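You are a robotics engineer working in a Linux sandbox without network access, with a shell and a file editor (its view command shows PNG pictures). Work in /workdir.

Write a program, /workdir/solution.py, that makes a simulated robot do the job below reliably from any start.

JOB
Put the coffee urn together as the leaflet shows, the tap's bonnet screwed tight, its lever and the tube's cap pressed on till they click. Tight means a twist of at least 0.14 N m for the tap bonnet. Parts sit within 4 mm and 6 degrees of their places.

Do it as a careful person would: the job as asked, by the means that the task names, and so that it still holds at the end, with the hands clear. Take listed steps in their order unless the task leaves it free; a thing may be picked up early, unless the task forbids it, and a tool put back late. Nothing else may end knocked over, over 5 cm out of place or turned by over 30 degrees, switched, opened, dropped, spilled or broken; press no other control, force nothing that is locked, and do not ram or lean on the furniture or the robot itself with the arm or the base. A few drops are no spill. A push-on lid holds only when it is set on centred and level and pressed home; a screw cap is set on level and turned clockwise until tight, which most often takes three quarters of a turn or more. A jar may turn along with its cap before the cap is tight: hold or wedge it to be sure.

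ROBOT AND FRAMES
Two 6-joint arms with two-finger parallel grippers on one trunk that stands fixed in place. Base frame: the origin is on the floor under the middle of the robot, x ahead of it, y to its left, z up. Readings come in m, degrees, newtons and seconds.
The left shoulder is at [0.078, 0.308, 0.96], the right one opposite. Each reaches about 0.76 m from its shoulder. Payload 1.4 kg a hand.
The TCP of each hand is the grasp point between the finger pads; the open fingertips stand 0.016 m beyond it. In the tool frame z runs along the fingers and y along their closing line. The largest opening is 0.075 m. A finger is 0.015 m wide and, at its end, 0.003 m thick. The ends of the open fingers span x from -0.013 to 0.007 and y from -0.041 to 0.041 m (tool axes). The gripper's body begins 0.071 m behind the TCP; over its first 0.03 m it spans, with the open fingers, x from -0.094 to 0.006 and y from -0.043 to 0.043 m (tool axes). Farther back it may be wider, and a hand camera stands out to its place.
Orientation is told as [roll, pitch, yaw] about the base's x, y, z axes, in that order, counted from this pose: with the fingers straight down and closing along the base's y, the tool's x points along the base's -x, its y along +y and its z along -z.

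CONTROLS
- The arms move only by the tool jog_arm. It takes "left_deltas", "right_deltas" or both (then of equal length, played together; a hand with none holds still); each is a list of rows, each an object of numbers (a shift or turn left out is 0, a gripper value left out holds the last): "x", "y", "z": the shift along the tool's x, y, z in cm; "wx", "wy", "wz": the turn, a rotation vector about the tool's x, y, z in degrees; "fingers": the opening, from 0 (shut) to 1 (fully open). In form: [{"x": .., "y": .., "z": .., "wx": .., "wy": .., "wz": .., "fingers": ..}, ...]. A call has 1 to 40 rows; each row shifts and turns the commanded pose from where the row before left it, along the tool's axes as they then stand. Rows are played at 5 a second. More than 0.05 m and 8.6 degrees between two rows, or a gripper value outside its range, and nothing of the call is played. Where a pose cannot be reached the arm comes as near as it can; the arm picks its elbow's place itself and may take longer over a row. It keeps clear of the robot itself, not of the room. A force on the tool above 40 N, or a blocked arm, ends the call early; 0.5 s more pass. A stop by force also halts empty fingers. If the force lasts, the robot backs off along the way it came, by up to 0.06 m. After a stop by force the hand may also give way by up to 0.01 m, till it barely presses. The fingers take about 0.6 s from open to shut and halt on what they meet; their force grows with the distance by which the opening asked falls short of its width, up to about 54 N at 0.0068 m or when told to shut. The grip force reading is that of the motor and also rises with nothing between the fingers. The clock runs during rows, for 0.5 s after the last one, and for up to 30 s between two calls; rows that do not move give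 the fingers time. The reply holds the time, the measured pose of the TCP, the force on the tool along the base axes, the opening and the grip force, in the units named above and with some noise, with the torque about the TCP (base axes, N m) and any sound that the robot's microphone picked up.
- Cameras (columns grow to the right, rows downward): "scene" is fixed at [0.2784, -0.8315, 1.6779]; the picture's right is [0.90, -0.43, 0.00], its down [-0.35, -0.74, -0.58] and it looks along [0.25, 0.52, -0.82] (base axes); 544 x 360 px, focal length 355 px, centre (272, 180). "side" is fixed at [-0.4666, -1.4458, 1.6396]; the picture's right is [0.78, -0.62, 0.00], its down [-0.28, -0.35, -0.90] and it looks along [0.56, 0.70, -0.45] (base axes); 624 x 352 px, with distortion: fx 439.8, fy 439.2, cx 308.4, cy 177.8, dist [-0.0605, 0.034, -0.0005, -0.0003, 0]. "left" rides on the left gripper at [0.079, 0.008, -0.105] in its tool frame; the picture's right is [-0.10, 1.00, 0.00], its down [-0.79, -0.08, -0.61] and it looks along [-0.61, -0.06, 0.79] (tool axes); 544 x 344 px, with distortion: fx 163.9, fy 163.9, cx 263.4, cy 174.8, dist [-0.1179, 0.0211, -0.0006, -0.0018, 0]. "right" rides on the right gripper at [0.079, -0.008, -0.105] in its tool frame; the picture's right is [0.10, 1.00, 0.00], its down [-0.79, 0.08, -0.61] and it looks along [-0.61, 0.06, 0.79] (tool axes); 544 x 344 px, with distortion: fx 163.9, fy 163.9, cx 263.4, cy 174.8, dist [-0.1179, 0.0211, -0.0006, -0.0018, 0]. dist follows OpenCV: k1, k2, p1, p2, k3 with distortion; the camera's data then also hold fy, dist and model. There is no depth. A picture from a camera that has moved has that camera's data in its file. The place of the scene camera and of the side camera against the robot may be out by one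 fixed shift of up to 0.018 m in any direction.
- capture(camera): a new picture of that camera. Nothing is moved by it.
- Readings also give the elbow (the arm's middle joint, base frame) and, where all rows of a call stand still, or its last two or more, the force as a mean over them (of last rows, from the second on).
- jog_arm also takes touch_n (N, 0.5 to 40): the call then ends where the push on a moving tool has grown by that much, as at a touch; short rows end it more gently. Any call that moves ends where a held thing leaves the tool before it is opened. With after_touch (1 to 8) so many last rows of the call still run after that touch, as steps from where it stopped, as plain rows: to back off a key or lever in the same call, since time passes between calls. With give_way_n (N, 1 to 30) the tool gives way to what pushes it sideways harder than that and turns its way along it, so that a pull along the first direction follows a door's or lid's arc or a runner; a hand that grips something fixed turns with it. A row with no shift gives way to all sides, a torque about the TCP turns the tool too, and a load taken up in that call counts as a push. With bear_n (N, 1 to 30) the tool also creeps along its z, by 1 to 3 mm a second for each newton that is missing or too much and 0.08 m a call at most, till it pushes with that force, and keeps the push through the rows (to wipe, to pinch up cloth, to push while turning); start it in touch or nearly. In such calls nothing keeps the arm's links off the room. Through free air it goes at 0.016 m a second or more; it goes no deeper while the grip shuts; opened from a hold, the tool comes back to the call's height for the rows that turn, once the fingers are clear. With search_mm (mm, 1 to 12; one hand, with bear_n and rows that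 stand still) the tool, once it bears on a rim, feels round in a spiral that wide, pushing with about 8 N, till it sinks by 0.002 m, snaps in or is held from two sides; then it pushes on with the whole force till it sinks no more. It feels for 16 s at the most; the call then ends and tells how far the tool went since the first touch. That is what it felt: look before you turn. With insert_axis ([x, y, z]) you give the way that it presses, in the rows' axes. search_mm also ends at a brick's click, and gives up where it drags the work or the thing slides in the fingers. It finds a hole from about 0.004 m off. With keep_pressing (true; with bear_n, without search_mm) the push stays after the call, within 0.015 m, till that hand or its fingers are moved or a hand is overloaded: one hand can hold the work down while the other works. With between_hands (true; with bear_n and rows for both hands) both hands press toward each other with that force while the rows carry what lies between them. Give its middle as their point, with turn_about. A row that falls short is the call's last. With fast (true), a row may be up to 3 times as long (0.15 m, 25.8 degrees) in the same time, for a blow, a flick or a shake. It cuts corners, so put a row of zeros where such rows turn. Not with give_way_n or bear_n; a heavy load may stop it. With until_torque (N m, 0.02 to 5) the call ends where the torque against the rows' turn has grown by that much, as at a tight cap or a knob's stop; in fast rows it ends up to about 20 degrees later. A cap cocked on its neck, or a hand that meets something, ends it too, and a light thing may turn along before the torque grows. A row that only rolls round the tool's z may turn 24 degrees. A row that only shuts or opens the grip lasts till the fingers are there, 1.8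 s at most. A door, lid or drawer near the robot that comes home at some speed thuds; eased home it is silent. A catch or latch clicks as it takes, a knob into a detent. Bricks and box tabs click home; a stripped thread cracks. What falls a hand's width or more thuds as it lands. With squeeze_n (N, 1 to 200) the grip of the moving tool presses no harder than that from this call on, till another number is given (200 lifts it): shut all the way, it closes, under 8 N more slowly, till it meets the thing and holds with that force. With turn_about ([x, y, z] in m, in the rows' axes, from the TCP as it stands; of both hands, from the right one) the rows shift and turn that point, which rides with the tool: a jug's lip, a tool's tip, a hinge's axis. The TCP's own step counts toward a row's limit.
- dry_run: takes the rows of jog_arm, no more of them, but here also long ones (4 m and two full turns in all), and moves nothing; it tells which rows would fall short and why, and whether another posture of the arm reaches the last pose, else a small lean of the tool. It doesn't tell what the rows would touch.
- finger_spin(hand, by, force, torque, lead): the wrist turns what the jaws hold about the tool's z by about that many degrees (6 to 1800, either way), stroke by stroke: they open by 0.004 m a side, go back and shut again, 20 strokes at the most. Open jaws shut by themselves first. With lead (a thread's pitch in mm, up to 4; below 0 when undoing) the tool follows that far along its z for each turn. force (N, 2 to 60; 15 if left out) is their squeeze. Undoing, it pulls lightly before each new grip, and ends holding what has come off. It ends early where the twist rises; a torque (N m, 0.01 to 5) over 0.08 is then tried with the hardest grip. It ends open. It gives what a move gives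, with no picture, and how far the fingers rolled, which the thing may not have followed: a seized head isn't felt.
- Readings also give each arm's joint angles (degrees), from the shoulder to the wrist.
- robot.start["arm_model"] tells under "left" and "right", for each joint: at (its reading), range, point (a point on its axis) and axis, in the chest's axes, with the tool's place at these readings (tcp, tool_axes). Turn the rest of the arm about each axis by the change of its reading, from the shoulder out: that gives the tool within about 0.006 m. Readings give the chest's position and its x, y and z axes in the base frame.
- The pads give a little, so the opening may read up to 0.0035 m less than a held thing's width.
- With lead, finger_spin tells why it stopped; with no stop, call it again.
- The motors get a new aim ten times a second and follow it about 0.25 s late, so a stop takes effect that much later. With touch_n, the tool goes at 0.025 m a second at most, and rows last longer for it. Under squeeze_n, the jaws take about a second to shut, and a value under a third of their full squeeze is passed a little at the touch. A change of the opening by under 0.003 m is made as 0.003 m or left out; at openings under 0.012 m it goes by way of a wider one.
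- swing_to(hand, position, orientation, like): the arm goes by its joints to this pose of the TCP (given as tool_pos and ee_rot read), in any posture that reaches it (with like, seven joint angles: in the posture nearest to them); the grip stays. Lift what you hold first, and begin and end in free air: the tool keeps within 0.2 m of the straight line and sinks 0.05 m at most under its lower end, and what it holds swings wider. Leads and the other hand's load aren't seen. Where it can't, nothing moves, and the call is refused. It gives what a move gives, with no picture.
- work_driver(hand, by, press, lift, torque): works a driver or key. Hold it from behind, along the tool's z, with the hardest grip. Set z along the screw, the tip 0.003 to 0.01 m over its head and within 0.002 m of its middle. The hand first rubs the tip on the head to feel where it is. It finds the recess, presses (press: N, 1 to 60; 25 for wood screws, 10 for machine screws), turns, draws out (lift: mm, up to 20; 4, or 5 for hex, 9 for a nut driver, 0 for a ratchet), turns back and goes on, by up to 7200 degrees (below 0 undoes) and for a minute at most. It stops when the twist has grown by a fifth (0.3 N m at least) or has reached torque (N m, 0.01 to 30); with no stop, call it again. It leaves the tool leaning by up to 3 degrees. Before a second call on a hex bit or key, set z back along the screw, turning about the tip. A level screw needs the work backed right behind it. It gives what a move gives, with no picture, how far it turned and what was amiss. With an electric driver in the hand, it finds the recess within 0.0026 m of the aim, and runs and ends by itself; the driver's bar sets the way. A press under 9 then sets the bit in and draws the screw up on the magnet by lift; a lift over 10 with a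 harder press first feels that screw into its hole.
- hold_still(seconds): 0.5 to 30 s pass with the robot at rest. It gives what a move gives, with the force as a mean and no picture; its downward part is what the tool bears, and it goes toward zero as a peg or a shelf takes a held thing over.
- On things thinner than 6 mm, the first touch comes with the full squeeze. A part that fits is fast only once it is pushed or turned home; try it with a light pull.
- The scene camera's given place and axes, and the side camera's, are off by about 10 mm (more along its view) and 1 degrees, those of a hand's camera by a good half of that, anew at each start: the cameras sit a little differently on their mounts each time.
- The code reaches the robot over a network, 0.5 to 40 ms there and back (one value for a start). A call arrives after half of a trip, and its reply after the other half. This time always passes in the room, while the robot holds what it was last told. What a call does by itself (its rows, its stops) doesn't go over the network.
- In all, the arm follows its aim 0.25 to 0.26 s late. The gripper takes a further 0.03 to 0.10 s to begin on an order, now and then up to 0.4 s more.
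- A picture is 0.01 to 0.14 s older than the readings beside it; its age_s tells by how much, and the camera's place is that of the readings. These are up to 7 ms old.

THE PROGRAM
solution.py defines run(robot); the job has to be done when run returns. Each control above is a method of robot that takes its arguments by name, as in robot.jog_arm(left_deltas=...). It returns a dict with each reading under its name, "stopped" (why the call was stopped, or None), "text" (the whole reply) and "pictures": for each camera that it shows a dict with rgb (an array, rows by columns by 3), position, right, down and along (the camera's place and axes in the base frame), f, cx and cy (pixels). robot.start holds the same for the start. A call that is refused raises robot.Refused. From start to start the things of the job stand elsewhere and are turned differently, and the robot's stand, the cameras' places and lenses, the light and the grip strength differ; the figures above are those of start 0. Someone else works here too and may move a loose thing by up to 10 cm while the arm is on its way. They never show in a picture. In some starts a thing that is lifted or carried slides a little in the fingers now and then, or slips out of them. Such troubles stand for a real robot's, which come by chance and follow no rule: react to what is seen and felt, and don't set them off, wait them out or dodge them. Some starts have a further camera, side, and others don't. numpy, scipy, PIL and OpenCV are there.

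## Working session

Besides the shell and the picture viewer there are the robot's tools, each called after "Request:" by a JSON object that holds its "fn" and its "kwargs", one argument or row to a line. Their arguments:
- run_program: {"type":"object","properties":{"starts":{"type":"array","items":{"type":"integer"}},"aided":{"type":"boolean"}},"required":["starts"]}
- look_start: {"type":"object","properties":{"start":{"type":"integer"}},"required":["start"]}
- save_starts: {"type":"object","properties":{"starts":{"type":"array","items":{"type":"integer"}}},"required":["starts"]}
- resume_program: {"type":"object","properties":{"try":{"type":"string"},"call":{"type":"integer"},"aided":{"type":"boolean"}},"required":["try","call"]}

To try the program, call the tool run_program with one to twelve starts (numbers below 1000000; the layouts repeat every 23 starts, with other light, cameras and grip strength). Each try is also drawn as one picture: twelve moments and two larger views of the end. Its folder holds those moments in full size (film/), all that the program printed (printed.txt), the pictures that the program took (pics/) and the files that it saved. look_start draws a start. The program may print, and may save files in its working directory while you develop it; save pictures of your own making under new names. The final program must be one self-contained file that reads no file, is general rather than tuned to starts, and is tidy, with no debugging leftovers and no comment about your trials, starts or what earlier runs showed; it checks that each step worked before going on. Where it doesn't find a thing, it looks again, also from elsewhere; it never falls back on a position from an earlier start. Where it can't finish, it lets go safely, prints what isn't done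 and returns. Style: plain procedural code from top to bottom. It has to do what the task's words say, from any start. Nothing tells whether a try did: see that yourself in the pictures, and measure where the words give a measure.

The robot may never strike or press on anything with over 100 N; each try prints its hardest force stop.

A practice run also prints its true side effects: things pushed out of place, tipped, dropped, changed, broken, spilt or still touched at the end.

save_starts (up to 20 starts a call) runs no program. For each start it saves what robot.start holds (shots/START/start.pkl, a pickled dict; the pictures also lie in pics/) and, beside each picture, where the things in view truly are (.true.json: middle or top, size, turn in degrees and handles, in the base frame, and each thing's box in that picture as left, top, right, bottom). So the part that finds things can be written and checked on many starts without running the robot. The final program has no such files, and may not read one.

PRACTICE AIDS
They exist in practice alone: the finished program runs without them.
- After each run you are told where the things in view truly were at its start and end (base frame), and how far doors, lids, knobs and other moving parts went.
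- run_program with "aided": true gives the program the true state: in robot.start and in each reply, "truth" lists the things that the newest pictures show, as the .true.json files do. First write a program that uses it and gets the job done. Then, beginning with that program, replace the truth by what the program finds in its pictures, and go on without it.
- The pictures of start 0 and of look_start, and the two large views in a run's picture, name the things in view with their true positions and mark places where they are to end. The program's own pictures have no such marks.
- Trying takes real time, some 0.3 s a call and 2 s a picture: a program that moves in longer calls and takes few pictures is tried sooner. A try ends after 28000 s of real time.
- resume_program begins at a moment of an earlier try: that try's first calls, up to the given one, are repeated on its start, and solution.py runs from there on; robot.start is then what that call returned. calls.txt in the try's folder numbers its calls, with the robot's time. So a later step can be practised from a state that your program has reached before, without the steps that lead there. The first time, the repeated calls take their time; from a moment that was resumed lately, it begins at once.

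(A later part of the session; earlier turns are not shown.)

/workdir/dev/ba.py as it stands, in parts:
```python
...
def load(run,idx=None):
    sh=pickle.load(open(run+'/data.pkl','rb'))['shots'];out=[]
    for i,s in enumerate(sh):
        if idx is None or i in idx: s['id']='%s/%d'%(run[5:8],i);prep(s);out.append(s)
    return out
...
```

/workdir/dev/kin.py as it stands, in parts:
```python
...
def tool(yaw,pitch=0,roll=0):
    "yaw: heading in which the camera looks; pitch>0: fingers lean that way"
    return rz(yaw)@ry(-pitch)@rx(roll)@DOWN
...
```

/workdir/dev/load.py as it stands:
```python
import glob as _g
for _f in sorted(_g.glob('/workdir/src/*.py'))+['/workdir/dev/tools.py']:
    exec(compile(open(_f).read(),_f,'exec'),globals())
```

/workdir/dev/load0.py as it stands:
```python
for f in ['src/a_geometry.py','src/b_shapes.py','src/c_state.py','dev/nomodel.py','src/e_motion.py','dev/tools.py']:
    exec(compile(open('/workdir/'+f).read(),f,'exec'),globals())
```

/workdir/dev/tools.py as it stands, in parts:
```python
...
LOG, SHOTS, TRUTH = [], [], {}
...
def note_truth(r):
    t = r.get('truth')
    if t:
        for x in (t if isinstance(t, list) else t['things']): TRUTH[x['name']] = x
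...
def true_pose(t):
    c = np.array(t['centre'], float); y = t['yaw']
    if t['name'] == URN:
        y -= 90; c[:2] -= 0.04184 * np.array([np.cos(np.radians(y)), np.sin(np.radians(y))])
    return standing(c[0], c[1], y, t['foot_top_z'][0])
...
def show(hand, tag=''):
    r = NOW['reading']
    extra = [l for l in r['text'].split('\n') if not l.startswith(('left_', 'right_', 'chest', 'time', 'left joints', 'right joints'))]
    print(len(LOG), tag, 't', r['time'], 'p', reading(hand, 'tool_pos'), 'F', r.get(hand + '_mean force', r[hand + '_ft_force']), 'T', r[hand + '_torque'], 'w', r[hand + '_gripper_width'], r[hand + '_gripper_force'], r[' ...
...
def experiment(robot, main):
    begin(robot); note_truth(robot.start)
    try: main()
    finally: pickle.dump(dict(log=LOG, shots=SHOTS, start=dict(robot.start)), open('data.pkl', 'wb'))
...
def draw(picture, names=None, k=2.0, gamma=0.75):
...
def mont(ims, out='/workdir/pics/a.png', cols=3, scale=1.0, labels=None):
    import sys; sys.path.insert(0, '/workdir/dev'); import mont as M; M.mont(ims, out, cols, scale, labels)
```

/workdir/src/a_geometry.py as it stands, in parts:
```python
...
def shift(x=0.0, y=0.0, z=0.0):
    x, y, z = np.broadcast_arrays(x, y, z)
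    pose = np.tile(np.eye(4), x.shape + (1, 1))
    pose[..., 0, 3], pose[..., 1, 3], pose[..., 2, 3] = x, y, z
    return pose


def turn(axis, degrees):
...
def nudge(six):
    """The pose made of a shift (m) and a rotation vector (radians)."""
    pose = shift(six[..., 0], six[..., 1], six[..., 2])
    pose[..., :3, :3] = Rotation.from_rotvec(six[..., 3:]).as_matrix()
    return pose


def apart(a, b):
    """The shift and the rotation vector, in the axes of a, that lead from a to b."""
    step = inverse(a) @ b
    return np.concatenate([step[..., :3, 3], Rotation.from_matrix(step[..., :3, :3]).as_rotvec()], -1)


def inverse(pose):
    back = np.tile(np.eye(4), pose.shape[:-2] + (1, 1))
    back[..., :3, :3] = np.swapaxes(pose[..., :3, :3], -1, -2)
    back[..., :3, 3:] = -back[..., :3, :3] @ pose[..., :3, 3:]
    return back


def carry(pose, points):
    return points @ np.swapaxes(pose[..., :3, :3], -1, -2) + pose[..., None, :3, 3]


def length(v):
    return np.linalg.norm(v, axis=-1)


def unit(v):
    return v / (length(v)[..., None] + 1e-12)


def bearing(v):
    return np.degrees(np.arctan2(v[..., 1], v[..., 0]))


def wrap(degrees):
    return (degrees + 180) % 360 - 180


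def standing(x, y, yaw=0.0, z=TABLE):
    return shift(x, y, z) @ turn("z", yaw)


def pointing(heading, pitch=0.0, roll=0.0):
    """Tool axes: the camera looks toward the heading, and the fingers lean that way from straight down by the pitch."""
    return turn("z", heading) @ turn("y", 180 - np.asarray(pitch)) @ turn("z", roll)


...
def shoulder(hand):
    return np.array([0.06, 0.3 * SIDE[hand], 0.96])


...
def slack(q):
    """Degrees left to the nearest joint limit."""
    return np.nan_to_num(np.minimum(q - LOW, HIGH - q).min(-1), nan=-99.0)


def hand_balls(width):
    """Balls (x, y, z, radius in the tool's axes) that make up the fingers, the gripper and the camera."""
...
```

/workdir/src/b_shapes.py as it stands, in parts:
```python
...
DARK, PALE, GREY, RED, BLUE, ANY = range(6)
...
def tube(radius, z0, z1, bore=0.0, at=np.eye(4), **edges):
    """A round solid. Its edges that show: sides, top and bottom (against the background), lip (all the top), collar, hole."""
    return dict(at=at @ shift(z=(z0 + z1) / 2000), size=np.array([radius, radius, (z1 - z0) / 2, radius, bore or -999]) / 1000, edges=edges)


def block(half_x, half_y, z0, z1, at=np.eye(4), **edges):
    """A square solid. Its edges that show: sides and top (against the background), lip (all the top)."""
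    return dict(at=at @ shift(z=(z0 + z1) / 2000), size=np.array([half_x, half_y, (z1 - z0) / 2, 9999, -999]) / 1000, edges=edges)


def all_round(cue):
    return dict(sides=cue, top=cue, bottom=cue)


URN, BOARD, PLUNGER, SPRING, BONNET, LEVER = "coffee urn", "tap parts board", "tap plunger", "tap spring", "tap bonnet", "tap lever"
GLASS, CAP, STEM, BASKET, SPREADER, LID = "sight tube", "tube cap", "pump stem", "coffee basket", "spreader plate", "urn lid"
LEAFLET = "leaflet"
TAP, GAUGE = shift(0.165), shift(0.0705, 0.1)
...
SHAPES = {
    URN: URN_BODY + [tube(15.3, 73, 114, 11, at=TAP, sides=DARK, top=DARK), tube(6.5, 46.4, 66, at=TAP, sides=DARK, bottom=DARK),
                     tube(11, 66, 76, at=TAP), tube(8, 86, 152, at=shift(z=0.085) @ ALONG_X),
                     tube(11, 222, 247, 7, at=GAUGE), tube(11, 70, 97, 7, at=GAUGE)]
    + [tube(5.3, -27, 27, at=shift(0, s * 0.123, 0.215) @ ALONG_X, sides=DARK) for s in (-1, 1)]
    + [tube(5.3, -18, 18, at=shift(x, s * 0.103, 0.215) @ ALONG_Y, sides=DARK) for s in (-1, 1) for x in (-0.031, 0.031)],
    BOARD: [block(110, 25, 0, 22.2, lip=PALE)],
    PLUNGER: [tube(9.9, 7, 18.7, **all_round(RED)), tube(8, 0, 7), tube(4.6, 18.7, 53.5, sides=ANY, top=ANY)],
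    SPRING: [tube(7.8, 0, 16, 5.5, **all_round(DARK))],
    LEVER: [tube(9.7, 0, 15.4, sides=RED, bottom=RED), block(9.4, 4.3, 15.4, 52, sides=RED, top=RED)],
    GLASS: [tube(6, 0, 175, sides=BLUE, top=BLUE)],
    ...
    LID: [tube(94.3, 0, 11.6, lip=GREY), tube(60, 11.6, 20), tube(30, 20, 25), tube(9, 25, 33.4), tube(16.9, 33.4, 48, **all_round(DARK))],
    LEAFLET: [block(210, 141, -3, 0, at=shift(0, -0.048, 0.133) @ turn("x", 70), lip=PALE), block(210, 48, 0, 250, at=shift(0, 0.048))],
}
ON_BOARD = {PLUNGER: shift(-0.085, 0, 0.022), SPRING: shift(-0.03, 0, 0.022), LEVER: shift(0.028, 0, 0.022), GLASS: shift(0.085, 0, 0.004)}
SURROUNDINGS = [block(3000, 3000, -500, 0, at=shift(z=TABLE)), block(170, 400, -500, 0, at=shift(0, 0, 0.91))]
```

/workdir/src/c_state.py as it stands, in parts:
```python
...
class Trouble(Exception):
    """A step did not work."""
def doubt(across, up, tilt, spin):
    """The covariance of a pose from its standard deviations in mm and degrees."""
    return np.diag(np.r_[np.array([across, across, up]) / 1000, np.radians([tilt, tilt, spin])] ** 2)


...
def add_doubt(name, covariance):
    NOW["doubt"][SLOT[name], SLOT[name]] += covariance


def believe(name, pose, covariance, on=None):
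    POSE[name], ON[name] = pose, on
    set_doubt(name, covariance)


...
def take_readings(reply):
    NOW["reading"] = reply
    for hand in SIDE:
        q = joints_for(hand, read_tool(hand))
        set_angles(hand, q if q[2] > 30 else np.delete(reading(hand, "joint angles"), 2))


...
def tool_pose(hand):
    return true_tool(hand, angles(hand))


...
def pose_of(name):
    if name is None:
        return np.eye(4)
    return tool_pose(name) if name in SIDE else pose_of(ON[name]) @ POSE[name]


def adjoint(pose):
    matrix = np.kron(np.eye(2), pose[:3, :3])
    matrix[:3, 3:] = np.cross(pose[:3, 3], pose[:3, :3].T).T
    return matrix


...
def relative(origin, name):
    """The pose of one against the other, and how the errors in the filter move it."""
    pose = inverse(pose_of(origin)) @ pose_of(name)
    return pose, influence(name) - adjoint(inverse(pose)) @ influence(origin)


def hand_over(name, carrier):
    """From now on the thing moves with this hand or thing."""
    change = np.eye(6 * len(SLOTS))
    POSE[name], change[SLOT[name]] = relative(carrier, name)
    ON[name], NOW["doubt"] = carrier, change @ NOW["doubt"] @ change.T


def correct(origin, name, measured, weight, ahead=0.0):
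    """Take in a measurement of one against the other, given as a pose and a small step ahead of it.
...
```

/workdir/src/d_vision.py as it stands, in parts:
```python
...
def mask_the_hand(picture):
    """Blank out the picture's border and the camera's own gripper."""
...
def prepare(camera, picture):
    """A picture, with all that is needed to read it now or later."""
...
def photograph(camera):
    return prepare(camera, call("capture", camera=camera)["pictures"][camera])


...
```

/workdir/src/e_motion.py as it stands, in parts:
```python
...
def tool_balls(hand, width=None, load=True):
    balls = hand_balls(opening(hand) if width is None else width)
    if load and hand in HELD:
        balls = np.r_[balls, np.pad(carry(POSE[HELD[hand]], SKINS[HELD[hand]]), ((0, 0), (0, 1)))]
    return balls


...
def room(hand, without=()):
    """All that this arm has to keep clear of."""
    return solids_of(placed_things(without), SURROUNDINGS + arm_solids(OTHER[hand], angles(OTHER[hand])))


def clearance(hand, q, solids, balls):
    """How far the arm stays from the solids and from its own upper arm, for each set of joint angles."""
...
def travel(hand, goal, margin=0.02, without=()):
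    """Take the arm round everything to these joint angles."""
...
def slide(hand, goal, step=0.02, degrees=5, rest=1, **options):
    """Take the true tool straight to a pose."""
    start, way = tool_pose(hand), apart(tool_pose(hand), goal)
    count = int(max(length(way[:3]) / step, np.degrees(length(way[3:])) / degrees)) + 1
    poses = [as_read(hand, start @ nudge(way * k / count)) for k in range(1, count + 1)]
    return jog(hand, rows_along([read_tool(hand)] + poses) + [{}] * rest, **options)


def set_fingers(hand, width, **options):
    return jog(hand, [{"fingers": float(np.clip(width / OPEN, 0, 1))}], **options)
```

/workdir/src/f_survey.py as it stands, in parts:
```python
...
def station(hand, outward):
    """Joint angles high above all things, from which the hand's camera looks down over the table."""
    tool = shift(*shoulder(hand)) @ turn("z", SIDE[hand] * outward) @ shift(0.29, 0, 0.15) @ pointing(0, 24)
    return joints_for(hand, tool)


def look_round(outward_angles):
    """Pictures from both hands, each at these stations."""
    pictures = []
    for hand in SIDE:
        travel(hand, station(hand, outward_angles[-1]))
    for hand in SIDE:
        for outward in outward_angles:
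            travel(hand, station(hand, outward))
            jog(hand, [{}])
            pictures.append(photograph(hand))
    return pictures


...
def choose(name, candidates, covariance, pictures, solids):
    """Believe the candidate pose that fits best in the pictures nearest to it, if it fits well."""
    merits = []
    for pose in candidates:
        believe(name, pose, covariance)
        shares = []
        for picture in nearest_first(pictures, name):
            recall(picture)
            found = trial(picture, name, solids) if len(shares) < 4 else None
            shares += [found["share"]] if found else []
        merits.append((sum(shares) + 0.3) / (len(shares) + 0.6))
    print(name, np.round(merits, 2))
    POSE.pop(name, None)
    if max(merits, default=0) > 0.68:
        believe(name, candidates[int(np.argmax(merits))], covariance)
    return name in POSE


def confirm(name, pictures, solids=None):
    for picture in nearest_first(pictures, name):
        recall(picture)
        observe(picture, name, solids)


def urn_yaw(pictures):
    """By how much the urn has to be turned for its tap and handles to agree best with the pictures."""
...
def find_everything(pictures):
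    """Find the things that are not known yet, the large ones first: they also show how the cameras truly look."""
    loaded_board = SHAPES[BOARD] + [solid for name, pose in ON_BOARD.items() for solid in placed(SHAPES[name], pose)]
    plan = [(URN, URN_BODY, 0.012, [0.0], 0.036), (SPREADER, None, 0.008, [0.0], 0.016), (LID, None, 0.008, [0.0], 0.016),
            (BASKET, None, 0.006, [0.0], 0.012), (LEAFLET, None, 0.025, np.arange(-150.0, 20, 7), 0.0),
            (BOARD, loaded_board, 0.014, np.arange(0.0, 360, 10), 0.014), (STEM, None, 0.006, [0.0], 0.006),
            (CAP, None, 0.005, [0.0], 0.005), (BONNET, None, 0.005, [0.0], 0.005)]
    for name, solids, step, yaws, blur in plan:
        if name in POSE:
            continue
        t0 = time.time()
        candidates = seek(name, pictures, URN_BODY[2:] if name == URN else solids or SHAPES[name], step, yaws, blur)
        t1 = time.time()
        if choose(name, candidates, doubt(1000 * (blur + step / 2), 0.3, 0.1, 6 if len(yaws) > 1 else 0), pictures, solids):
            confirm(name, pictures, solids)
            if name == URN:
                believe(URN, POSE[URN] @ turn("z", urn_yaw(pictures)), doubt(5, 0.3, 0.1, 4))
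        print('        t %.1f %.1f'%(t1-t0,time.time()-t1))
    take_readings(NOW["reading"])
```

View /workdir/pics/a.png

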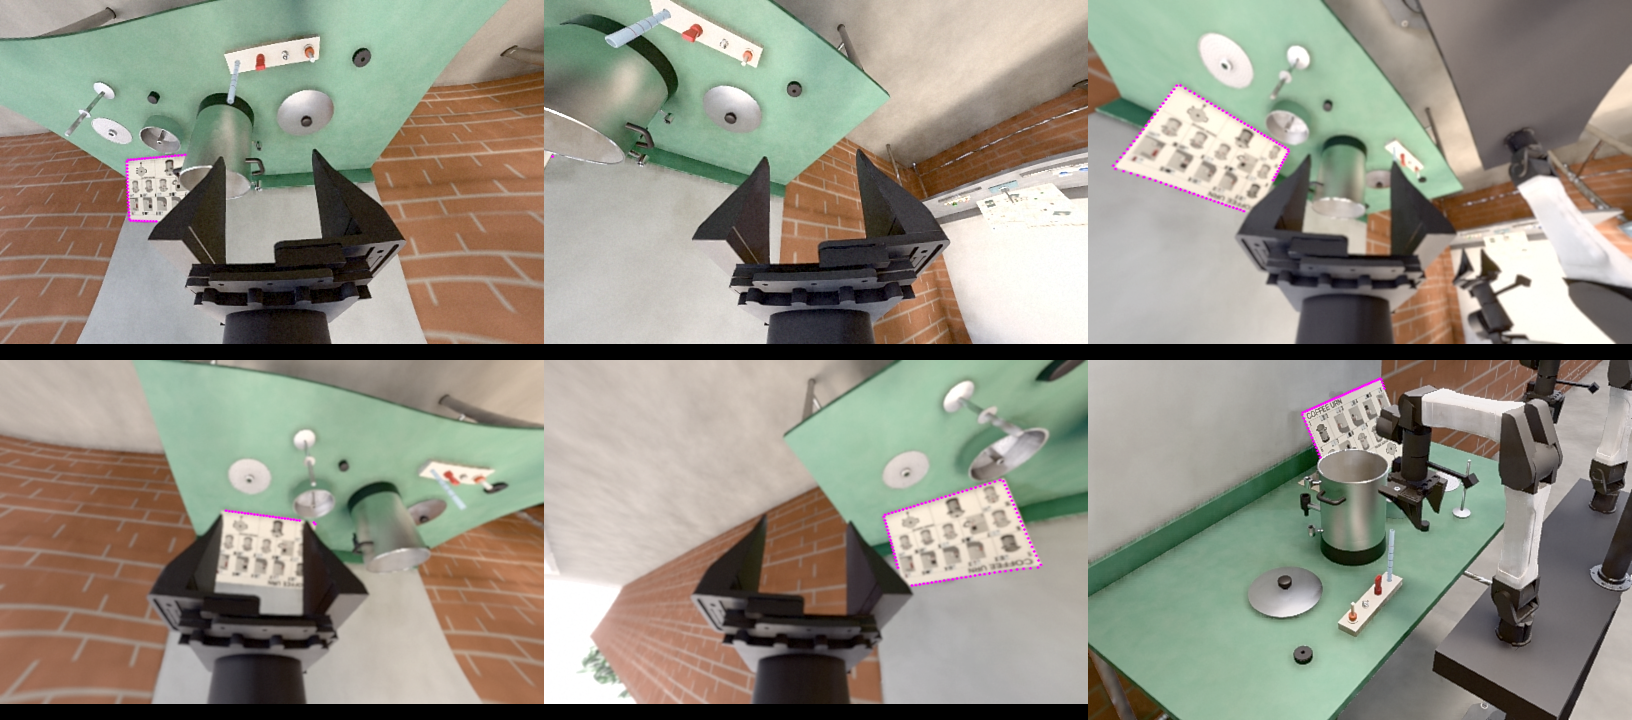

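```bash
cd /workdir; python3 - <<'E'
s=open('src/b_shapes.py').read()
a=s.index('    LEAFLET: [');b=s.index('\n',a)
s=s[:a]+'''    LEAFLET: [block(210, 149, -3, 0, at=shift(z=0.002) @ turn("x", 62) @ shift(0, 0.149), lip=PALE), block(210, 25, 0, 250, at=shift(0, 0.17))],'''+s[b:]
open('src/b_shapes.py','w').write(s)
s=open('src/f_survey.py').read()
s=s.replace("    print(name, np.round(merits, 2))\n","").replace("        t0 = time.time()\n","").replace("        t1 = time.time()\n","").replace("        print('        t %.1f %.1f'%(t1-t0,time.time()-t1))\n","")
s=s.replace('''                believe(URN, POSE[URN] @ turn("z", urn_yaw(pictures)), doubt(5, 0.3, 0.1, 4))
''','''                believe(URN, POSE[URN] @ turn("z", urn_yaw(pictures)), doubt(5, 0.3, 0.1, 4))
                confirm(URN, pictures)
            if name == BOARD:
                for part, pose in ON_BOARD.items():
                    believe(part, pose, doubt(0.7, 0.3, 0.5, 2 * (part == LEVER)), BOARD)
''')
s=s.replace('''    for hand in SIDE:
        travel(hand, station(hand, outward_angles[-1]))
    for hand in SIDE:
        for outward in outward_angles:
            travel(hand, station(hand, outward))
            jog(hand, [{}])
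            pictures.append(photograph(hand))
''','''    for hand in SIDE:
        set_fingers(hand, 0.014)
        travel(hand, station(hand, outward_angles[-1]))
    for hand in SIDE:
        for outward in outward_angles:
            travel(hand, station(hand, outward))
            pictures.append(photograph(hand))
''')
s+='''

def survey():
    pictures = [prepare(hand, NOW["robot"].start["pictures"][hand]) for hand in SIDE]
    for picture, hand in zip(pictures, SIDE):
        observe(picture, hand)
        mask_the_hand(picture)
    pictures += look_round([-40, 0, 45]) + [photograph("scene")]
    find_everything(pictures)


def look(hand, *first):
    """Take a picture with the hand's camera and correct the filter by all that it shows, these things first."""
    picture = photograph(hand)
    if hand in HELD:
        add_doubt(HELD[hand], doubt(0.3, 0.5, 1, 0))
    names = list(first) + [name for name in SHAPES if name in POSE and name not in first and name != LEAFLET]
    return {name: observe(picture, name) for name in names}
'''
open('src/f_survey.py','w').write(s)
E
cat > src/g_handle.py <<'E'


# ---------------------------------------------------------------- taking hold

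# Where the pads hold a thing: height on its axis, its width there, how far beyond the TCP (mm); and the squeeze (N).
GRIPS = {PLUNGER: (48, 9.2, 9, 25), SPRING: (11.5, 15.6, 11, 8), BONNET: (11.5, 41, 11, 20), LEVER: (38, 18.8, 6, 50), GLASS: (169, 12, 10, 12),
         CAP: (16, 29.2, 8, 40), STEM: (181, 9.8, 7, 40), BASKET: (62, 16, 7, 50), SPREADER: (13.5, 28, 12, 40), LID: (41, 33.8, 9, 50)}
PITCHES = np.arange(0.0, 81, 5)


def grip(name, heading, pitch):
    """The tool's pose in the axes of a thing that it holds."""
    height, _, beyond, _ = GRIPS[name]
    return shift(z=height / 1000) @ pointing(heading, pitch) @ shift(0.002, 0, -beyond / 1000)


def gape(name):
    """The opening with which the fingers go round a thing."""
    return GRIPS[name][1] / 1000 + 0.016


def backed(tool, distance):
    """The tool drawn back, half along the fingers and half upward."""
    result = tool.copy()
    result[..., :3, 3] += distance * unit(UP - tool[..., :3, 2])
    return result


def ease(hand, tools, solids, width):
    """How comfortably the arm passes through each row of tool poses: up to 2, and below 0 where it cannot."""
    q = aim(hand, tools)
    joints = slack(q).min(-1)
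    merit, able = np.full(joints.shape, -1.0), joints > 3
    if able.any():
        balls = hand_balls(width)
        far = length(balls[:, :3]) > 0.045 + width / 4
        body, tips = (clearance(hand, q[able].reshape(-1, 6), solids, b).reshape(-1, q.shape[-2]).min(1) for b in (balls[far], balls[~far]))
        merit[able] = np.where((body > 0.004) & (tips > -0.001), np.minimum(joints[able] / 25, 1) + np.minimum(body / 0.025, 1), -1)
    return merit


def headings_for(name):
    return np.arange(0.0, 360, 90 if name == LEVER else 10)


def ease_of_taking(hand, name):
    """By pitch and heading."""
    tools = pose_of(name) @ grip(name, headings_for(name)[None, :], PITCHES[:, None])
    return ease(hand, np.stack([tools, shift(z=0.035) @ tools, backed(tools, 0.045)], -3), room(hand), gape(name))


def settle(hand, goal, within=0.0006):
    """Take the tool to a pose, and make up for what the joints' friction leaves undone."""
    for _ in range(3):
        reply = slide(hand, goal)
        if reply["stopped"]:
            raise Trouble(f"the {hand} hand was stopped: {reply['stopped']}")
        if length(apart(tool_pose(hand), goal)[:3]) < within:
            break


def seat_in_fingers(hand, name):
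    """The pads have centred the thing and set it square to their closing line."""
    hand_over(name, hand)
    HELD[hand], height = name, GRIPS[name][0] / 1000
    closing = POSE[name][1, :3]
    lean = unit(np.cross(UP, closing))
    centred = POSE[name] @ shift(z=height) @ nudge(np.r_[0, 0, 0, -closing[2] * lean]) @ shift(z=-height)
    centred[1, 3] = 0
    fixed = np.array([np.r_[closing, 0, 0, 0] / 0.0002, np.r_[0, 0, 0, lean] / 0.005])
    add_doubt(name, doubt(0.5, 0.5, 1, 0) + 400 * np.linalg.pinv(fixed.T @ fixed))
    correct(hand, name, centred, fixed.T @ fixed)


def take(hand, name, heading, pitch):
    def goal():
        return pose_of(name) @ grip(name, heading, pitch)

    set_fingers(hand, gape(name))
    views = aim(hand, np.array([backed(goal(), distance) for distance in (0.13, 0.1, 0.07, 0.045)]))
    travel(hand, views[np.argmax(clearance(hand, views, room(hand), tool_balls(hand)) > 0.015)])
    look(hand, name)
    travel(hand, aim(hand, backed(goal(), 0.04)), 0.01)
    look(hand, name)
    settle(hand, goal(), 0.001)
    set_fingers(hand, 0, squeeze_n=GRIPS[name][3])
    seat_in_fingers(hand, name)
    slide(hand, shift(z=0.035) @ tool_pose(hand), 0.012)
    look(hand, name)
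E
cat >> dev/tools.py <<'E'

# ---- overlays, checkpoints
import os
VERB = dict(fit=[], on=True, base=0)
_trial = trial
def trial(picture, name, *a, **k):
    f = _trial(picture, name, *a, **k); VERB['last'] = f; return f
_observe = observe
def observe(picture, name, *a, **k):
    r = _observe(picture, name, *a, **k); f = VERB.get('last'); VERB['pic'] = picture
    if f: VERB['fit'].append('%s%s %.2f/%d/%.0f' % ('' if r else '!', name.split()[-1], f['share'], f['count'], f['surprise']))
    return r
def ncall(): return VERB['base'] + len(LOG)
def note(*a):
    with open('notes.txt', 'a') as f: print(ncall(), '%.0fs' % NOW['reading']['time'], *a, file=f)
_look = look
def look(hand, *first, **k):
    VERB['fit'].clear(); r = _look(hand, *first, **k)
    os.makedirs('dbg', exist_ok=True); p = VERB['pic']
    cv2.imwrite('dbg/%04d.png' % ncall(), np.vstack([draw(p), cv2.resize(np.clip((p['rgb'] / 255.) ** .75 * 255, 0, 255).astype(np.uint8), None, fx=2, fy=2, interpolation=cv2.INTER_CUBIC)])[..., ::-1])
    note('look', hand, ' '.join(VERB['fit'])); return r
def checkpoint():
    pickle.dump(dict(NOW={a: b for a, b in NOW.items() if a not in ('robot', 'reading')}, POSE=POSE, ON=ON, BENT=BENT, HELD=HELD, TRUTH=TRUTH), open('ck%04d.pkl' % ncall(), 'wb'))
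def restore(run, n, robot=None):
    d = pickle.load(open(glob.glob(f'/workdir/runs/{run}*/ck{n:04d}.pkl')[0], 'rb')); VERB['base'] = n
    for a, b in d.items(): globals()[a].update(b)
    if robot is not None:
        NOW['robot'] = robot; take_readings(robot.start); note_truth(robot.start)
def resume(robot, run, n, main):
    restore(run, n, robot)
    try: main()
    finally: pickle.dump(dict(log=LOG, shots=SHOTS, start=dict(robot.start)), open('data.pkl', 'wb'))
import glob
def rel(name, to=None):
    "true place of a thing in the urn's true axes (mm)"
    t = TRUTH[name]; U = true_pose(TRUTH[URN]); c = carry(inverse(U), np.array([t['centre']]))[0]
    return '%s true in urn %s z %s tilt %s yaw %.0f' % (name, np.round(1000 * c[:2], 1), np.round(1000 * (np.array(t['foot_top_z']) - TABLE), 1), t.get('tilt'), wrap(t['yaw'] - TRUTH[URN]['yaw']))
def est(name):
    P = relative(URN, name)[0]; return '%s est in urn %s tilt %.1f' % (name, np.round(1000 * P[:3, 3], 1), np.degrees(np.arccos(min(1, P[2, 2]))))
E
cat > dev/dbg.py <<'E'
# python3 dev/dbg.py RUN calls [x0,y0,x1,y1 in 1x px] [cols] [scale] [raw: 0 overlay,1 raw,2 both]
import sys,glob,cv2,numpy as np
sys.path.insert(0,'/workdir/dev');from mont import mont
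run=glob.glob('/workdir/runs/'+sys.argv[1]+'*')[0];F=sorted(glob.glob(run+'/dbg/*.png'));N=[int(f[-8:-4]) for f in F]
want=set(eval('np.r_[%s]'%sys.argv[2]).tolist());c=eval(sys.argv[3]) if len(sys.argv)>3 else (170,60,370,220)
cols=int(sys.argv[4]) if len(sys.argv)>4 else 4;sc=float(sys.argv[5]) if len(sys.argv)>5 else 1;raw=int(sys.argv[6]) if len(sys.argv)>6 else 0
ims=[];L=[]
for f,n in zip(F,N):
    if n in want:
        im=cv2.imread(f)[...,::-1];h=im.shape[0]//2
        for k in ([0,1] if raw==2 else [raw]): ims.append(im[k*h:(k+1)*h][2*c[1]:2*c[3],2*c[0]:2*c[2]]);L.append(n)
mont(ims,'/workdir/pics/a.png',cols,sc,L)
E
cat > solution.py <<'E'
exec(open('/workdir/dev/load.py').read())
def main():
    survey(); checkpoint()
    print('survey done', ncall(), [(n.split()[-1], np.round(1000*(pose_of(n)-true_pose(TRUTH[n]))[:2,3]).tolist()) for n in POSE if n in TRUTH and n!=LEAFLET])
    name=PLUNGER; hand='left'
    m=ease_of_taking(hand,name); print(np.round(m.max(1),2))
    i=6; j=m[i].argmax(); print(PITCHES[i], headings_for(name)[j])
    take(hand,name,headings_for(name)[j],PITCHES[i]); show(hand,'taken'); checkpoint()
    print(np.round(1000*pose_of(name)[:3,3],1), TRUTH[name])
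def run(robot): experiment(robot, main)
E
```

```text
(no output)
```

Request:
{"fn": "run_program", "kwargs": {
  "starts": [18],
  "aided": true
}}

```text
start 18: the program ran to its end; ended at 67 s after 27 calls; force stops 0; side effects: urn seal is still touched; picture: runs/011_start18/film.png
truly, at the start (base frame, m): coffee urn middle [0.599, 0.055, 0.87], turned -97.0 degrees; tap plunger middle [0.401, 0.397, 0.789], turned -92.0 degrees; tap spring middle [0.399, 0.342, 0.77], turned -92.0 degrees; sight tube middle [0.394, 0.227, 0.831], turned -92.0 degrees; pump stem middle [0.605, -0.381, 0.835], turned 54.0 degrees; coffee basket middle [0.625, -0.209, 0.775], turned 30.0 degrees; spreader plate middle [0.429, -0.224, 0.748], turned 177.0 degrees; urn lid middle [0.709, 0.364, 0.764], turned 26.0 degrees; tap bonnet middle [0.496, 0.377, 0.749], turned -167.0 degrees; tap lever middle [0.396, 0.284, 0.788], turned -92.0 degrees; tube cap middle [0.391, -0.045, 0.752], turned -22.0 degrees; tap parts board middle [0.397, 0.312, 0.756], turned -92.0 degrees
truly, at the end (base frame, m): coffee urn middle [0.599, 0.055, 0.87], turned -97.0 degrees; tap plunger middle [0.4, 0.398, 0.821], turned -92.0 degrees; tap spring middle [0.399, 0.342, 0.77], turned -92.0 degrees; sight tube middle [0.394, 0.227, 0.831], turned -92.0 degrees; pump stem middle [0.605, -0.381, 0.835], turned 54.0 degrees; coffee basket middle [0.625, -0.209, 0.775], turned 30.0 degrees; spreader plate middle [0.429, -0.224, 0.748], turned 177.0 degrees; urn lid middle [0.709, 0.364, 0.764], turned 26.0 degrees; tap bonnet middle [0.496, 0.377, 0.749], turned -167.0 degrees; tap lever middle [0.396, 0.284, 0.788], turned -92.0 degrees; tube cap middle [0.391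, -0.045, 0.752], turned -22.0 degrees; tap parts board middle [0.397, 0.312, 0.756], turned -92.0 degrees
survey done 17 [('urn', [5.0, 0.0]), ('plate', [2.0, -1.0]), ('lid', [5.0, 3.0]), ('basket', [3.0, -1.0]), ('board', [3.0, 3.0]), ('plunger', [3.0, 3.0]), ('spring', [2.0, 3.0]), ('lever', [3.0, 3.0]), ('tube', [2.0, 3.0]), ('stem', [3.0, -1.0]), ('cap', [2.0, -0.0]), ('bonnet', [4.0, 2.0])]
[ 2.    2.    2.    2.    2.    2.    2.    2.    2.    2.    2.    2.    2.    1.85  1.28 -1.   -1.  ]
30.0 30.0
27 taken t 66.8 p [0.3965 0.4051 0.8491] F [0.7, -0.4, -1.0] T [0.0, -0.02, 0.01] w 0.0076 23.4 None []
[403.3 400.1 794.8] {'name': 'tap plunger', 'centre': [0.4, 0.398, 0.821], 'size': [0.021, 0.021, 0.054], 'yaw': -92.0, 'tilt': 0, 'foot_top_z': [0.794, 0.848]}
```

```bash
cd /workdir; cat runs/011*/notes.txt; cut -c1-110 runs/011*/calls.txt | tail -14; python3 dev/dbg.py 011 0:99 "(150,40,400,240)" 3 1 2; ls runs/011*
```

```text
20 59s look left plunger 0.76/38/1 urn 0.92/61/1 board 1.00/86/0 spring 0.81/16/0 lever 0.93/30/1 tube 1.00/38/0 bonnet 1.00/30/0 cap 1.00/14/0 plate 0.75/32/1 lid 0.96/100/0
22 61s look left plunger 0.91/55/2 urn 0.93/43/0 board 1.00/78/0 spring 0.95/21/1 lever 0.90/21/1 tube 1.00/14/0 bonnet 1.00/39/0 cap 0.80/10/0 plate 0.93/14/1 lid 0.95/103/0
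27 67s look left plunger 0.79/47/1 urn 0.88/33/1 board 1.00/85/3 spring 0.91/22/0 lever 0.92/37/0 tube 0.92/24/0 bonnet 0.93/41/0 cap 1.00/14/1 plate 0.69/32/1 lid 0.96/104/0
14 21.8 s capture
15 24.1 s jog_arm
16 24.2 s capture
17 24.2 s capture
18 55.1 s jog_arm
19 59.3 s jog_arm
20 59.3 s capture
21 61.3 s jog_arm
22 61.3 s capture
23 62.8 s jog_arm
24 63.7 s jog_arm
25 65.4 s jog_arm
26 66.8 s jog_arm
27 66.8 s capture
calls.txt
ck0017.pkl
ck0027.pkl
data.pkl
dbg
film
film.png
notes.txt
pics
printed.txt
solution.py
```

View /workdir/pics/a.png

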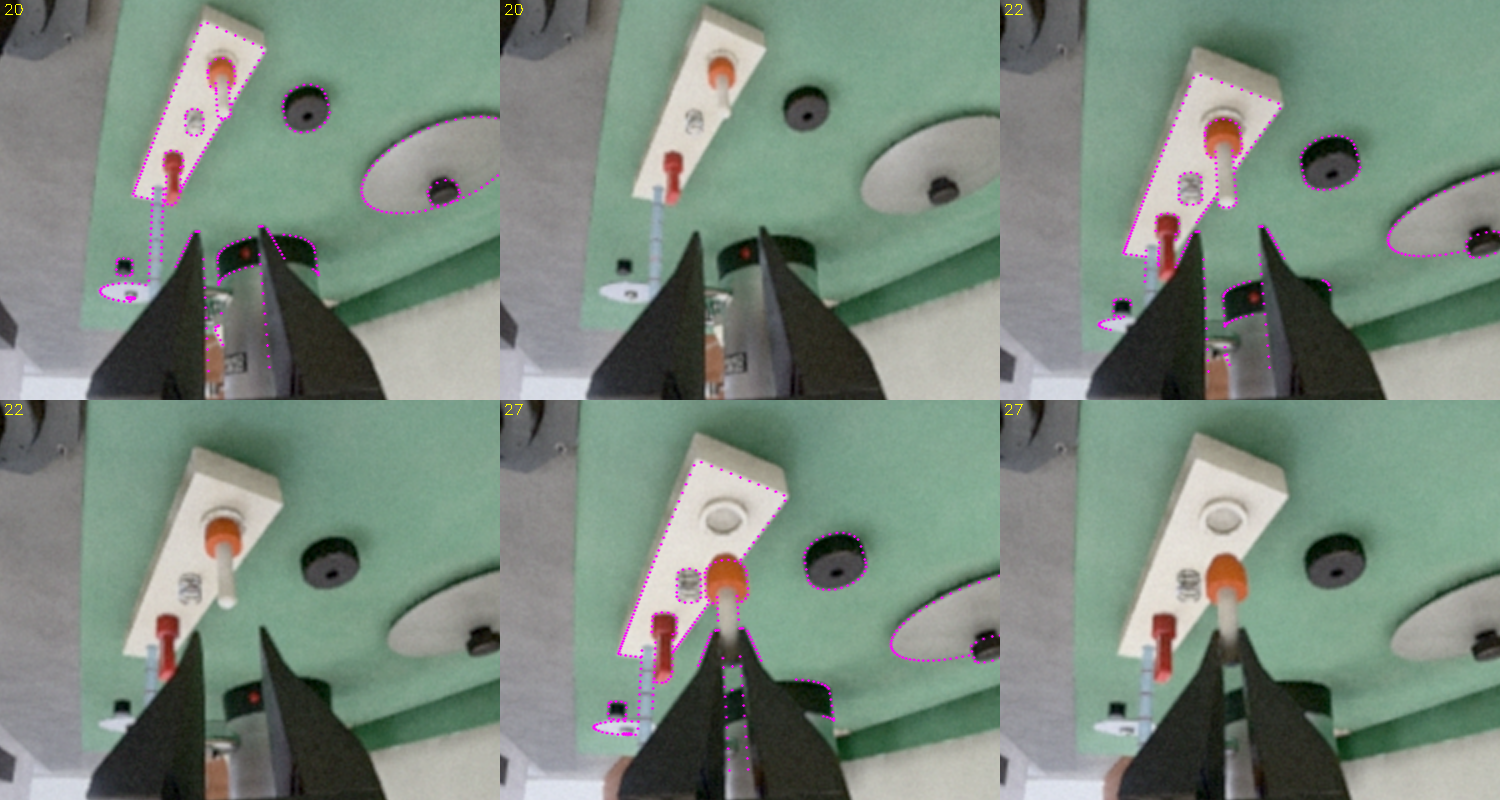

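```bash
cd /workdir; python3 - <<'E'
s=open('src/b_shapes.py').read()
s=s.replace("block(9.4, 4.3, 15.4, 52, sides=RED, top=RED)","block(4.3, 9.4, 15.4, 52, sides=RED, top=RED)").replace("LEVER: shift(0.028, 0, 0.022)","LEVER: standing(0.028, 0, 90, 0.022)")
s=s.replace("tube(9.9, 7, 18.7, **all_round(RED)), tube(8, 0, 7),","tube(10, 5, 18.7, sides=RED, top=RED), tube(8, 0, 5, bottom=RED),")
open('src/b_shapes.py','w').write(s)
s=open('src/g_handle.py').read()
s=s.replace("PITCHES = np.arange(0.0, 81, 5)","PITCHES = np.arange(-30.0, 81, 5)").replace("90 if name == LEVER else 10","180 if name == LEVER else 10")
s=s.replace('''    def goal():
        return pose_of(name) @ grip(name, heading, pitch)

''','''    def goal():
        return pose_of(name) @ grip(name, 0, pitch)

    respin(name, heading)
''')
s=s.replace('''def take(hand''','''def respin(name, degrees):
    """Turn the axes of a thing that looks the same when turned."""
    change = np.eye(6 * len(SLOTS))
    change[SLOT[name], SLOT[name]] = adjoint(turn("z", -degrees))
    POSE[name], NOW["doubt"] = POSE[name] @ turn("z", degrees), change @ NOW["doubt"] @ change.T


def take(hand''')
s+='''

# ---------------------------------------------------------------- putting in

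# Where a part ends, in the urn's axes; how far above that it meets its guide, and how far above it is let go (mm).
SEATS = {PLUNGER: (TAP @ shift(z=0.085), 29, 0)}


def ease_of_putting(hand, name, holds):
    """By hold (the tool in the thing's axes) and heading."""
    seat, mouth, free = SEATS[name]
    base = pose_of(URN) @ seat @ turn("z", headings_for(name))
    low, high = (base[None] @ shift(z=up / 1000) @ holds[:, None] for up in (free, mouth + 20))
    return ease(hand, np.stack([low, high, backed(low, 0.045)], -3), room(hand, [name]), GRIPS[name][1] / 1000 + 0.008)


def over_seat(name, heading, up):
    """The tool's pose that holds the thing so many mm over its seat."""
    return pose_of(URN) @ SEATS[name][0] @ turn("z", heading) @ shift(z=up / 1000) @ inverse(POSE[name])


def off_seat(name):
    """Where the thing is against its seat, in mm."""
    return 1000 * (inverse(SEATS[name][0]) @ relative(URN, name)[0])[:3, 3]
'''
open('src/g_handle.py','w').write(s)
E
cat > solution.py <<'E'
exec(open('/workdir/dev/load.py').read())
def main():
    name=PLUNGER; hand='left'
    POSE[LEVER]=POSE[LEVER]@turn('z',90); respin(name,30)
    m=ease_of_putting(hand,name,inverse(POSE[name])[None])[0]; print(np.round(m,2))
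    h=headings_for(name)[m.argmax()]; h=wrap(bearing(pose_of(URN)[:3,3]-shoulder(hand))-bearing(pose_of(URN)[:,0]))
    travel(hand, aim(hand, over_seat(name,h,29+30))); look(hand,name,URN); print(est(name),'|',rel(name))
    for up in (29+12,29+4):
        settle(hand, over_seat(name,h,up)); look(hand,name,URN); print(est(name),'|',rel(name))
    checkpoint()
    slide(hand, over_seat(name,h,-5), 0.004, touch_n=5); show(hand,'down'); look(hand,name,URN); print(est(name),'|',rel(name))
    set_fingers(hand,gape(name)); hand_over(name,URN); HELD.clear(); add_doubt(name,doubt(1,4,2,0))
    slide(hand,backed(tool_pose(hand),0.04)); look(hand,name,URN); print(est(name),'|',rel(name)); checkpoint()
def run(robot): resume(robot,'011',27,main)
E
```

```text
(no output)
```

Request:
{"fn": "resume_program", "kwargs": {
  "try": "011_start18",
  "call": 27,
  "aided": true
}}

```text
start 18: the program ran to its end; ended at 82 s after 15 calls; force stops 0; side effects: none; picture: runs/012_start18/film.png
truly, at the start (base frame, m): coffee urn middle [0.599, 0.055, 0.87], turned -97.0 degrees; tap plunger middle [0.401, 0.397, 0.789], turned -92.0 degrees; tap spring middle [0.399, 0.342, 0.77], turned -92.0 degrees; sight tube middle [0.394, 0.227, 0.831], turned -92.0 degrees; pump stem middle [0.605, -0.381, 0.835], turned 54.0 degrees; coffee basket middle [0.625, -0.209, 0.775], turned 30.0 degrees; spreader plate middle [0.429, -0.224, 0.748], turned 177.0 degrees; urn lid middle [0.709, 0.364, 0.764], turned 26.0 degrees; tap bonnet middle [0.496, 0.377, 0.749], turned -167.0 degrees; tap lever middle [0.396, 0.284, 0.788], turned -92.0 degrees; tube cap middle [0.391, -0.045, 0.752], turned -22.0 degrees; tap parts board middle [0.397, 0.312, 0.756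], turned -92.0 degrees
truly, at the end (base frame, m): coffee urn middle [0.599, 0.055, 0.87], turned -97.0 degrees; tap plunger middle [0.477, 0.07, 0.845], turned -53.0 degrees; tap spring middle [0.399, 0.342, 0.77], turned -92.0 degrees; sight tube middle [0.394, 0.227, 0.831], turned -92.0 degrees; pump stem middle [0.605, -0.381, 0.835], turned 54.0 degrees; coffee basket middle [0.625, -0.209, 0.775], turned 30.0 degrees; spreader plate middle [0.429, -0.224, 0.748], turned 177.0 degrees; urn lid middle [0.709, 0.364, 0.764], turned 26.0 degrees; tap bonnet middle [0.496, 0.377, 0.749], turned -167.0 degrees; tap lever middle [0.396, 0.284, 0.788], turned -92.0 degrees; tube cap middle [0.391, -0.045, 0.752], turned -22.0 degrees; tap parts board middle [0.397, 0.312, 0.756], turned -92.0 degrees
[-1.   -1.   -1.   -1.   -1.   -1.   -1.   -1.    0.96  1.7   2.    1.91  1.86  1.85  1.9   2.    2.    2.    2.    2.    2.    2.    1.95  1.55  1.16 -1.   -1.   -1.
 -1.   -1.   -1.   -1.   -1.   -1.   -1.   -1.  ]
tap plunger est in urn [163.5   0.3 145.9] tilt 0.3 | tap plunger true in urn [163.8  -0.1] z [145. 199.] tilt 0 yaw 44
tap plunger est in urn [163.1  -0.5 126.7] tilt 0.5 | tap plunger true in urn [162.9  -1.3] z [126. 180.] tilt 0 yaw 44
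tap plunger est in urn [164.8  -0.2 117.1] tilt 0.3 | tap plunger true in urn [164.8  -0. ] z [117. 171.] tilt 0 yaw 44
11 down t 80.0 p [0.4712 0.0684 0.8765] F [1.0, -0.6, 0.2] T [0.02, 0.01, -0.01] w 0.0076 22.8 None []
tap plunger est in urn [165.    1.2  79.9] tilt 0.3 | tap plunger true in urn [164.6   1. ] z [ 80. 134.] tilt 0 yaw 44
tap plunger est in urn [165.1   0.7  78. ] tilt 0.6 | tap plunger true in urn [164.8  -0. ] z [ 78. 132.] tilt 0 yaw 44
```

```bash
cd /workdir; cat runs/012*/notes.txt | cut -c1-150; python3 dev/dbg.py 012 0:99 "(190,60,350,220)" 5 1 0; python3 - <<'E'
s=open('/workdir/src/g_handle.py').read()
s=s.replace('''        merit[able] = np.where((body > 0.004) & (tips > -0.001), np.minimum(joints[able] / 25, 1) + np.minimum(body / 0.025, 1), -1)
''','''        twist = (np.abs(q[able][:, 0, 4] - 90) + np.abs(q[able][:, 0, 5])) / 1000
        merit[able] = np.where((body > 0.004) & (tips > -0.001), np.minimum(joints[able] / 25, 1) + np.minimum(body / 0.025, 1) - twist, -1)
''')
s=s.replace("SEATS = {PLUNGER: (TAP @ shift(z=0.085), 29, 0)}","SEATS = {PLUNGER: (TAP @ shift(z=0.078), 36, 2), SPRING: (TAP @ shift(z=0.097), 35, 18), BONNET: (TAP @ shift(z=0.108), 24, 6), LEVER: (TAP @ shift(z=0.122), 10, 0)}")
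s+='''

def best_hold(name, liked=20):
    """The hand, heading and pitch with which a part is best taken and put in; and how well that goes."""
    options = []
    for hand in SIDE:
        taking = ease_of_taking(hand, name)
        putting = ease_of_putting(hand, name, grip(name, 0, PITCHES)).max(1)
        merit = np.minimum(taking.max(1), putting) + 0.1 * (taking.max(1) + putting) - 0.005 * np.abs(PITCHES - liked)
        k = merit.argmax()
        options.append((merit[k], hand, headings_for(name)[taking[k].argmax()], PITCHES[k]))
    return max(options)


def bring(hand, name):
    """Carry the part to just over its guide; gives the heading."""
    merit = ease_of_putting(hand, name, inverse(POSE[name])[None])[0]
    heading, mouth = headings_for(name)[merit.argmax()], SEATS[name][1]
    travel(hand, aim(hand, over_seat(name, heading, mouth + 20)))
    look(hand, name, URN)
    settle(hand, over_seat(name, heading, mouth + 4))
    look(hand, name, URN)
    settle(hand, over_seat(name, heading, mouth + 2), 0.0004)
    return heading


def let_go(hand, carrier):
    name = HELD.pop(hand)
    hand_over(name, carrier)
    set_fingers(hand, gape(name))
    slide(hand, backed(tool_pose(hand), 0.045))
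'''
open('/workdir/src/g_handle.py','w').write(s)
E
cat > solution.py <<'E'
exec(open('/workdir/dev/load.py').read())
def main():
    name=SPRING
    m,hand,h,p=best_hold(name); print(m,hand,h,p)
    take(hand,name,h,p); show(hand,'taken'); print(est(name),'|',rel(name))
    h=bring(hand,name); look(hand,name,URN); print(est(name),'|',rel(name)); checkpoint()
    slide(hand, over_seat(name,h,SEATS[name][2]), 0.004, touch_n=4); show(hand,'down'); look(hand,name,URN); print(est(name),'|',rel(name))
    let_go(hand,URN); believe(name,SEATS[name][0],doubt(1,2,2,0),URN); look(hand,URN); print(est(name),'|',rel(name),rel(PLUNGER)); checkpoint()
    name=BONNET
    m,hand,h,p=best_hold(name); print(m,hand,h,p)
    take(hand,name,h,p); show(hand,'taken'); print(est(name),'|',rel(name)); checkpoint()
    h=bring(hand,name); look(hand,name,URN); print(h,est(name),'|',rel(name)); checkpoint()
    slide(hand, over_seat(name,h,0), 0.004, touch_n=5); show(hand,'down'); look(hand,name,URN); print(est(name),'|',rel(name)); checkpoint()
def run(robot): resume(robot,'012',42,main)
E
ls runs/012*; tail -2 runs/012*/calls.txt
```

```text
29 71s look left plunger 1.00/47/0 urn 0.76/185/4 cap 1.00/30/1 stem 0.75/72/0 basket 0.65/71/0 plate 0.97/78/2 lid 0.95/84/4
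33 74s look left plunger 1.00/48/0 urn 0.74/188/6 cap 1.00/31/1 stem 0.83/72/1 basket 0.67/72/0 plate 0.97/80/1 lid 0.96/82/1
37 77s look left plunger 1.00/48/0 urn 0.80/188/2 cap 1.00/31/0 stem 0.88/72/0 basket 0.64/73/0 plate 0.98/81/0 lid 0.95/81/0
39 80s look left urn 0.76/197/2 cap 1.00/36/0 stem 0.72/72/0 basket 0.56/75/0 plate 0.98/84/0 lid 0.95/76/1
42 82s look left plunger 0.92/25/0 urn 0.79/189/3 cap 1.00/31/0 stem 0.79/72/0 basket 0.62/72/0 plate 0.99/80/0 lid 0.96/82/0
calls.txt
ck0037.pkl
ck0042.pkl
data.pkl
dbg
film
film.png
notes.txt
pics
printed.txt
solution.py
41 82.3 s jog_arm
42 82.3 s capture
```

View /workdir/pics/a.png

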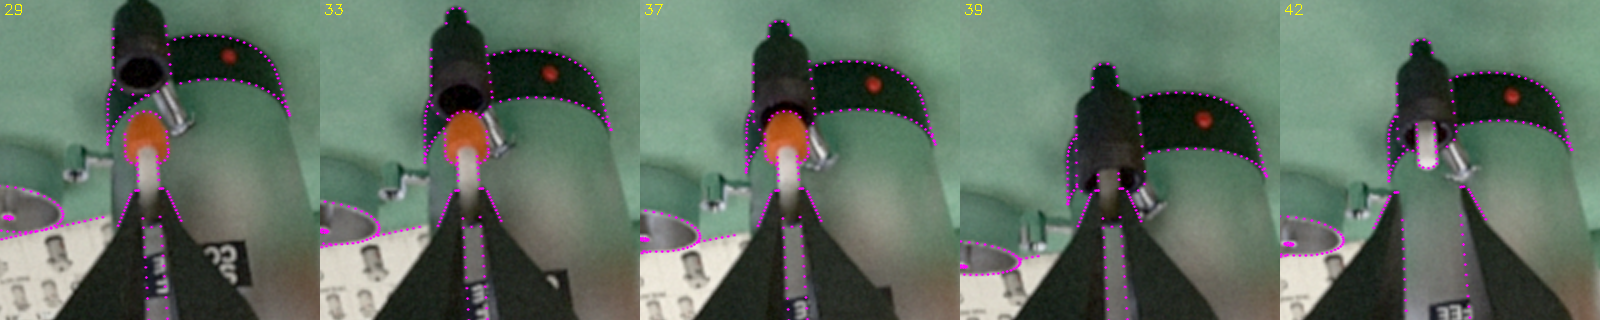

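Request:
{"fn": "resume_program", "kwargs": {
  "try": "012_start18",
  "call": 42,
  "aided": true
}}

```text
start 18: the program ran to its end; ended at 136 s after 49 calls; force stops 0; side effects: urn bonnet is still touched; picture: runs/013_start18/film.png
truly, at the start (base frame, m): coffee urn middle [0.599, 0.055, 0.87], turned -97.0 degrees; tap plunger middle [0.401, 0.397, 0.789], turned -92.0 degrees; tap spring middle [0.399, 0.342, 0.77], turned -92.0 degrees; sight tube middle [0.394, 0.227, 0.831], turned -92.0 degrees; pump stem middle [0.605, -0.381, 0.835], turned 54.0 degrees; coffee basket middle [0.625, -0.209, 0.775], turned 30.0 degrees; spreader plate middle [0.429, -0.224, 0.748], turned 177.0 degrees; urn lid middle [0.709, 0.364, 0.764], turned 26.0 degrees; tap bonnet middle [0.496, 0.377, 0.749], turned -167.0 degrees; tap lever middle [0.396, 0.284, 0.788], turned -92.0 degrees; tube cap middle [0.391, -0.045, 0.752], turned -22.0 degrees; tap parts board middle [0.397, 0.312, 0.756], turned -92.0 degrees
truly, at the end (base frame, m): coffee urn middle [0.599, 0.055, 0.87], turned -97.0 degrees; tap plunger middle [0.477, 0.07, 0.845], turned -53.0 degrees; sight tube middle [0.394, 0.227, 0.831], turned -92.0 degrees; pump stem middle [0.605, -0.381, 0.835], turned 54.0 degrees; coffee basket middle [0.625, -0.209, 0.775], turned 30.0 degrees; spreader plate middle [0.429, -0.224, 0.748], turned 177.0 degrees; urn lid middle [0.709, 0.364, 0.764], turned 26.0 degrees; tap bonnet middle [0.477, 0.07, 0.86], turned 165.0 degrees; tap lever middle [0.396, 0.284, 0.788], turned -92.0 degrees; tube cap middle [0.391, -0.045, 0.752], turned -22.0 degrees; tap parts board middle [0.397, 0.312, 0.756], turned -92.0 degrees
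2.265514419480524 left 30.0 25.0
11 taken t 95.4 p [0.394  0.3494 0.8162] F [0.2, -0.9, -1.0] T [-0.02, -0.04, 0.01] w 0.0161 7.6 None []
tap spring est in urn [ 277.6 -260.6   55.8] tilt 0.8 | tap spring true in urn [ 276.3 -260.4] z [56. 72.] tilt 0 yaw 4
tap spring est in urn [165.    0.4 134.7] tilt 0.6 | tap spring true in urn [165.8   0.1] z [133. 150.] tilt 1 yaw 49
22 down t 107.6 p [0.4704 0.0696 0.8764] F [0.3, -1.2, 1.1] T [0.0, 0.04, 0.02] w 0.0161 7.0 None []
tap spring est in urn [165.    1.9 116. ] tilt 0.7 | tap spring true in urn [165.6   1.1] z [115. 131.] tilt 2 yaw 49
tap spring est in urn [164.4  -1.5  98.5] tilt 1.4 | tap spring true in urn [163.8  -0.1] z [ 96. 112.] tilt 0 yaw 51 tap plunger true in urn [164.8  -0. ] z [ 78. 132.] tilt 0 yaw 44
2.3556600672167964 left 10.0 25.0
37 taken t 122.8 p [0.4888 0.3769 0.7952] F [0.7, 0.7, -1.2] T [-0.02, -0.05, 0.0] w 0.0426 16.4 None []
tap bonnet est in urn [ 184.2 -306.7   32.1] tilt 0.7 | tap bonnet true in urn [ 183.2 -306.1] z [33. 51.] tilt 0 yaw -70
170.0 tap bonnet est in urn [164.7   0.2 133.8] tilt 0.4 | tap bonnet true in urn [164.9  -1. ] z [134. 152.] tilt 0 yaw -97
48 down t 136.5 p [0.4715 0.07   0.873 ] F [-0.6, 0.3, 1.3] T [0.02, 0.02, 0.03] w 0.0426 16.3 None []
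tap bonnet est in urn [163.9   0.6 110.2] tilt 0.7 | tap bonnet true in urn [164.8  -0. ] z [110. 129.] tilt 1 yaw -98
```

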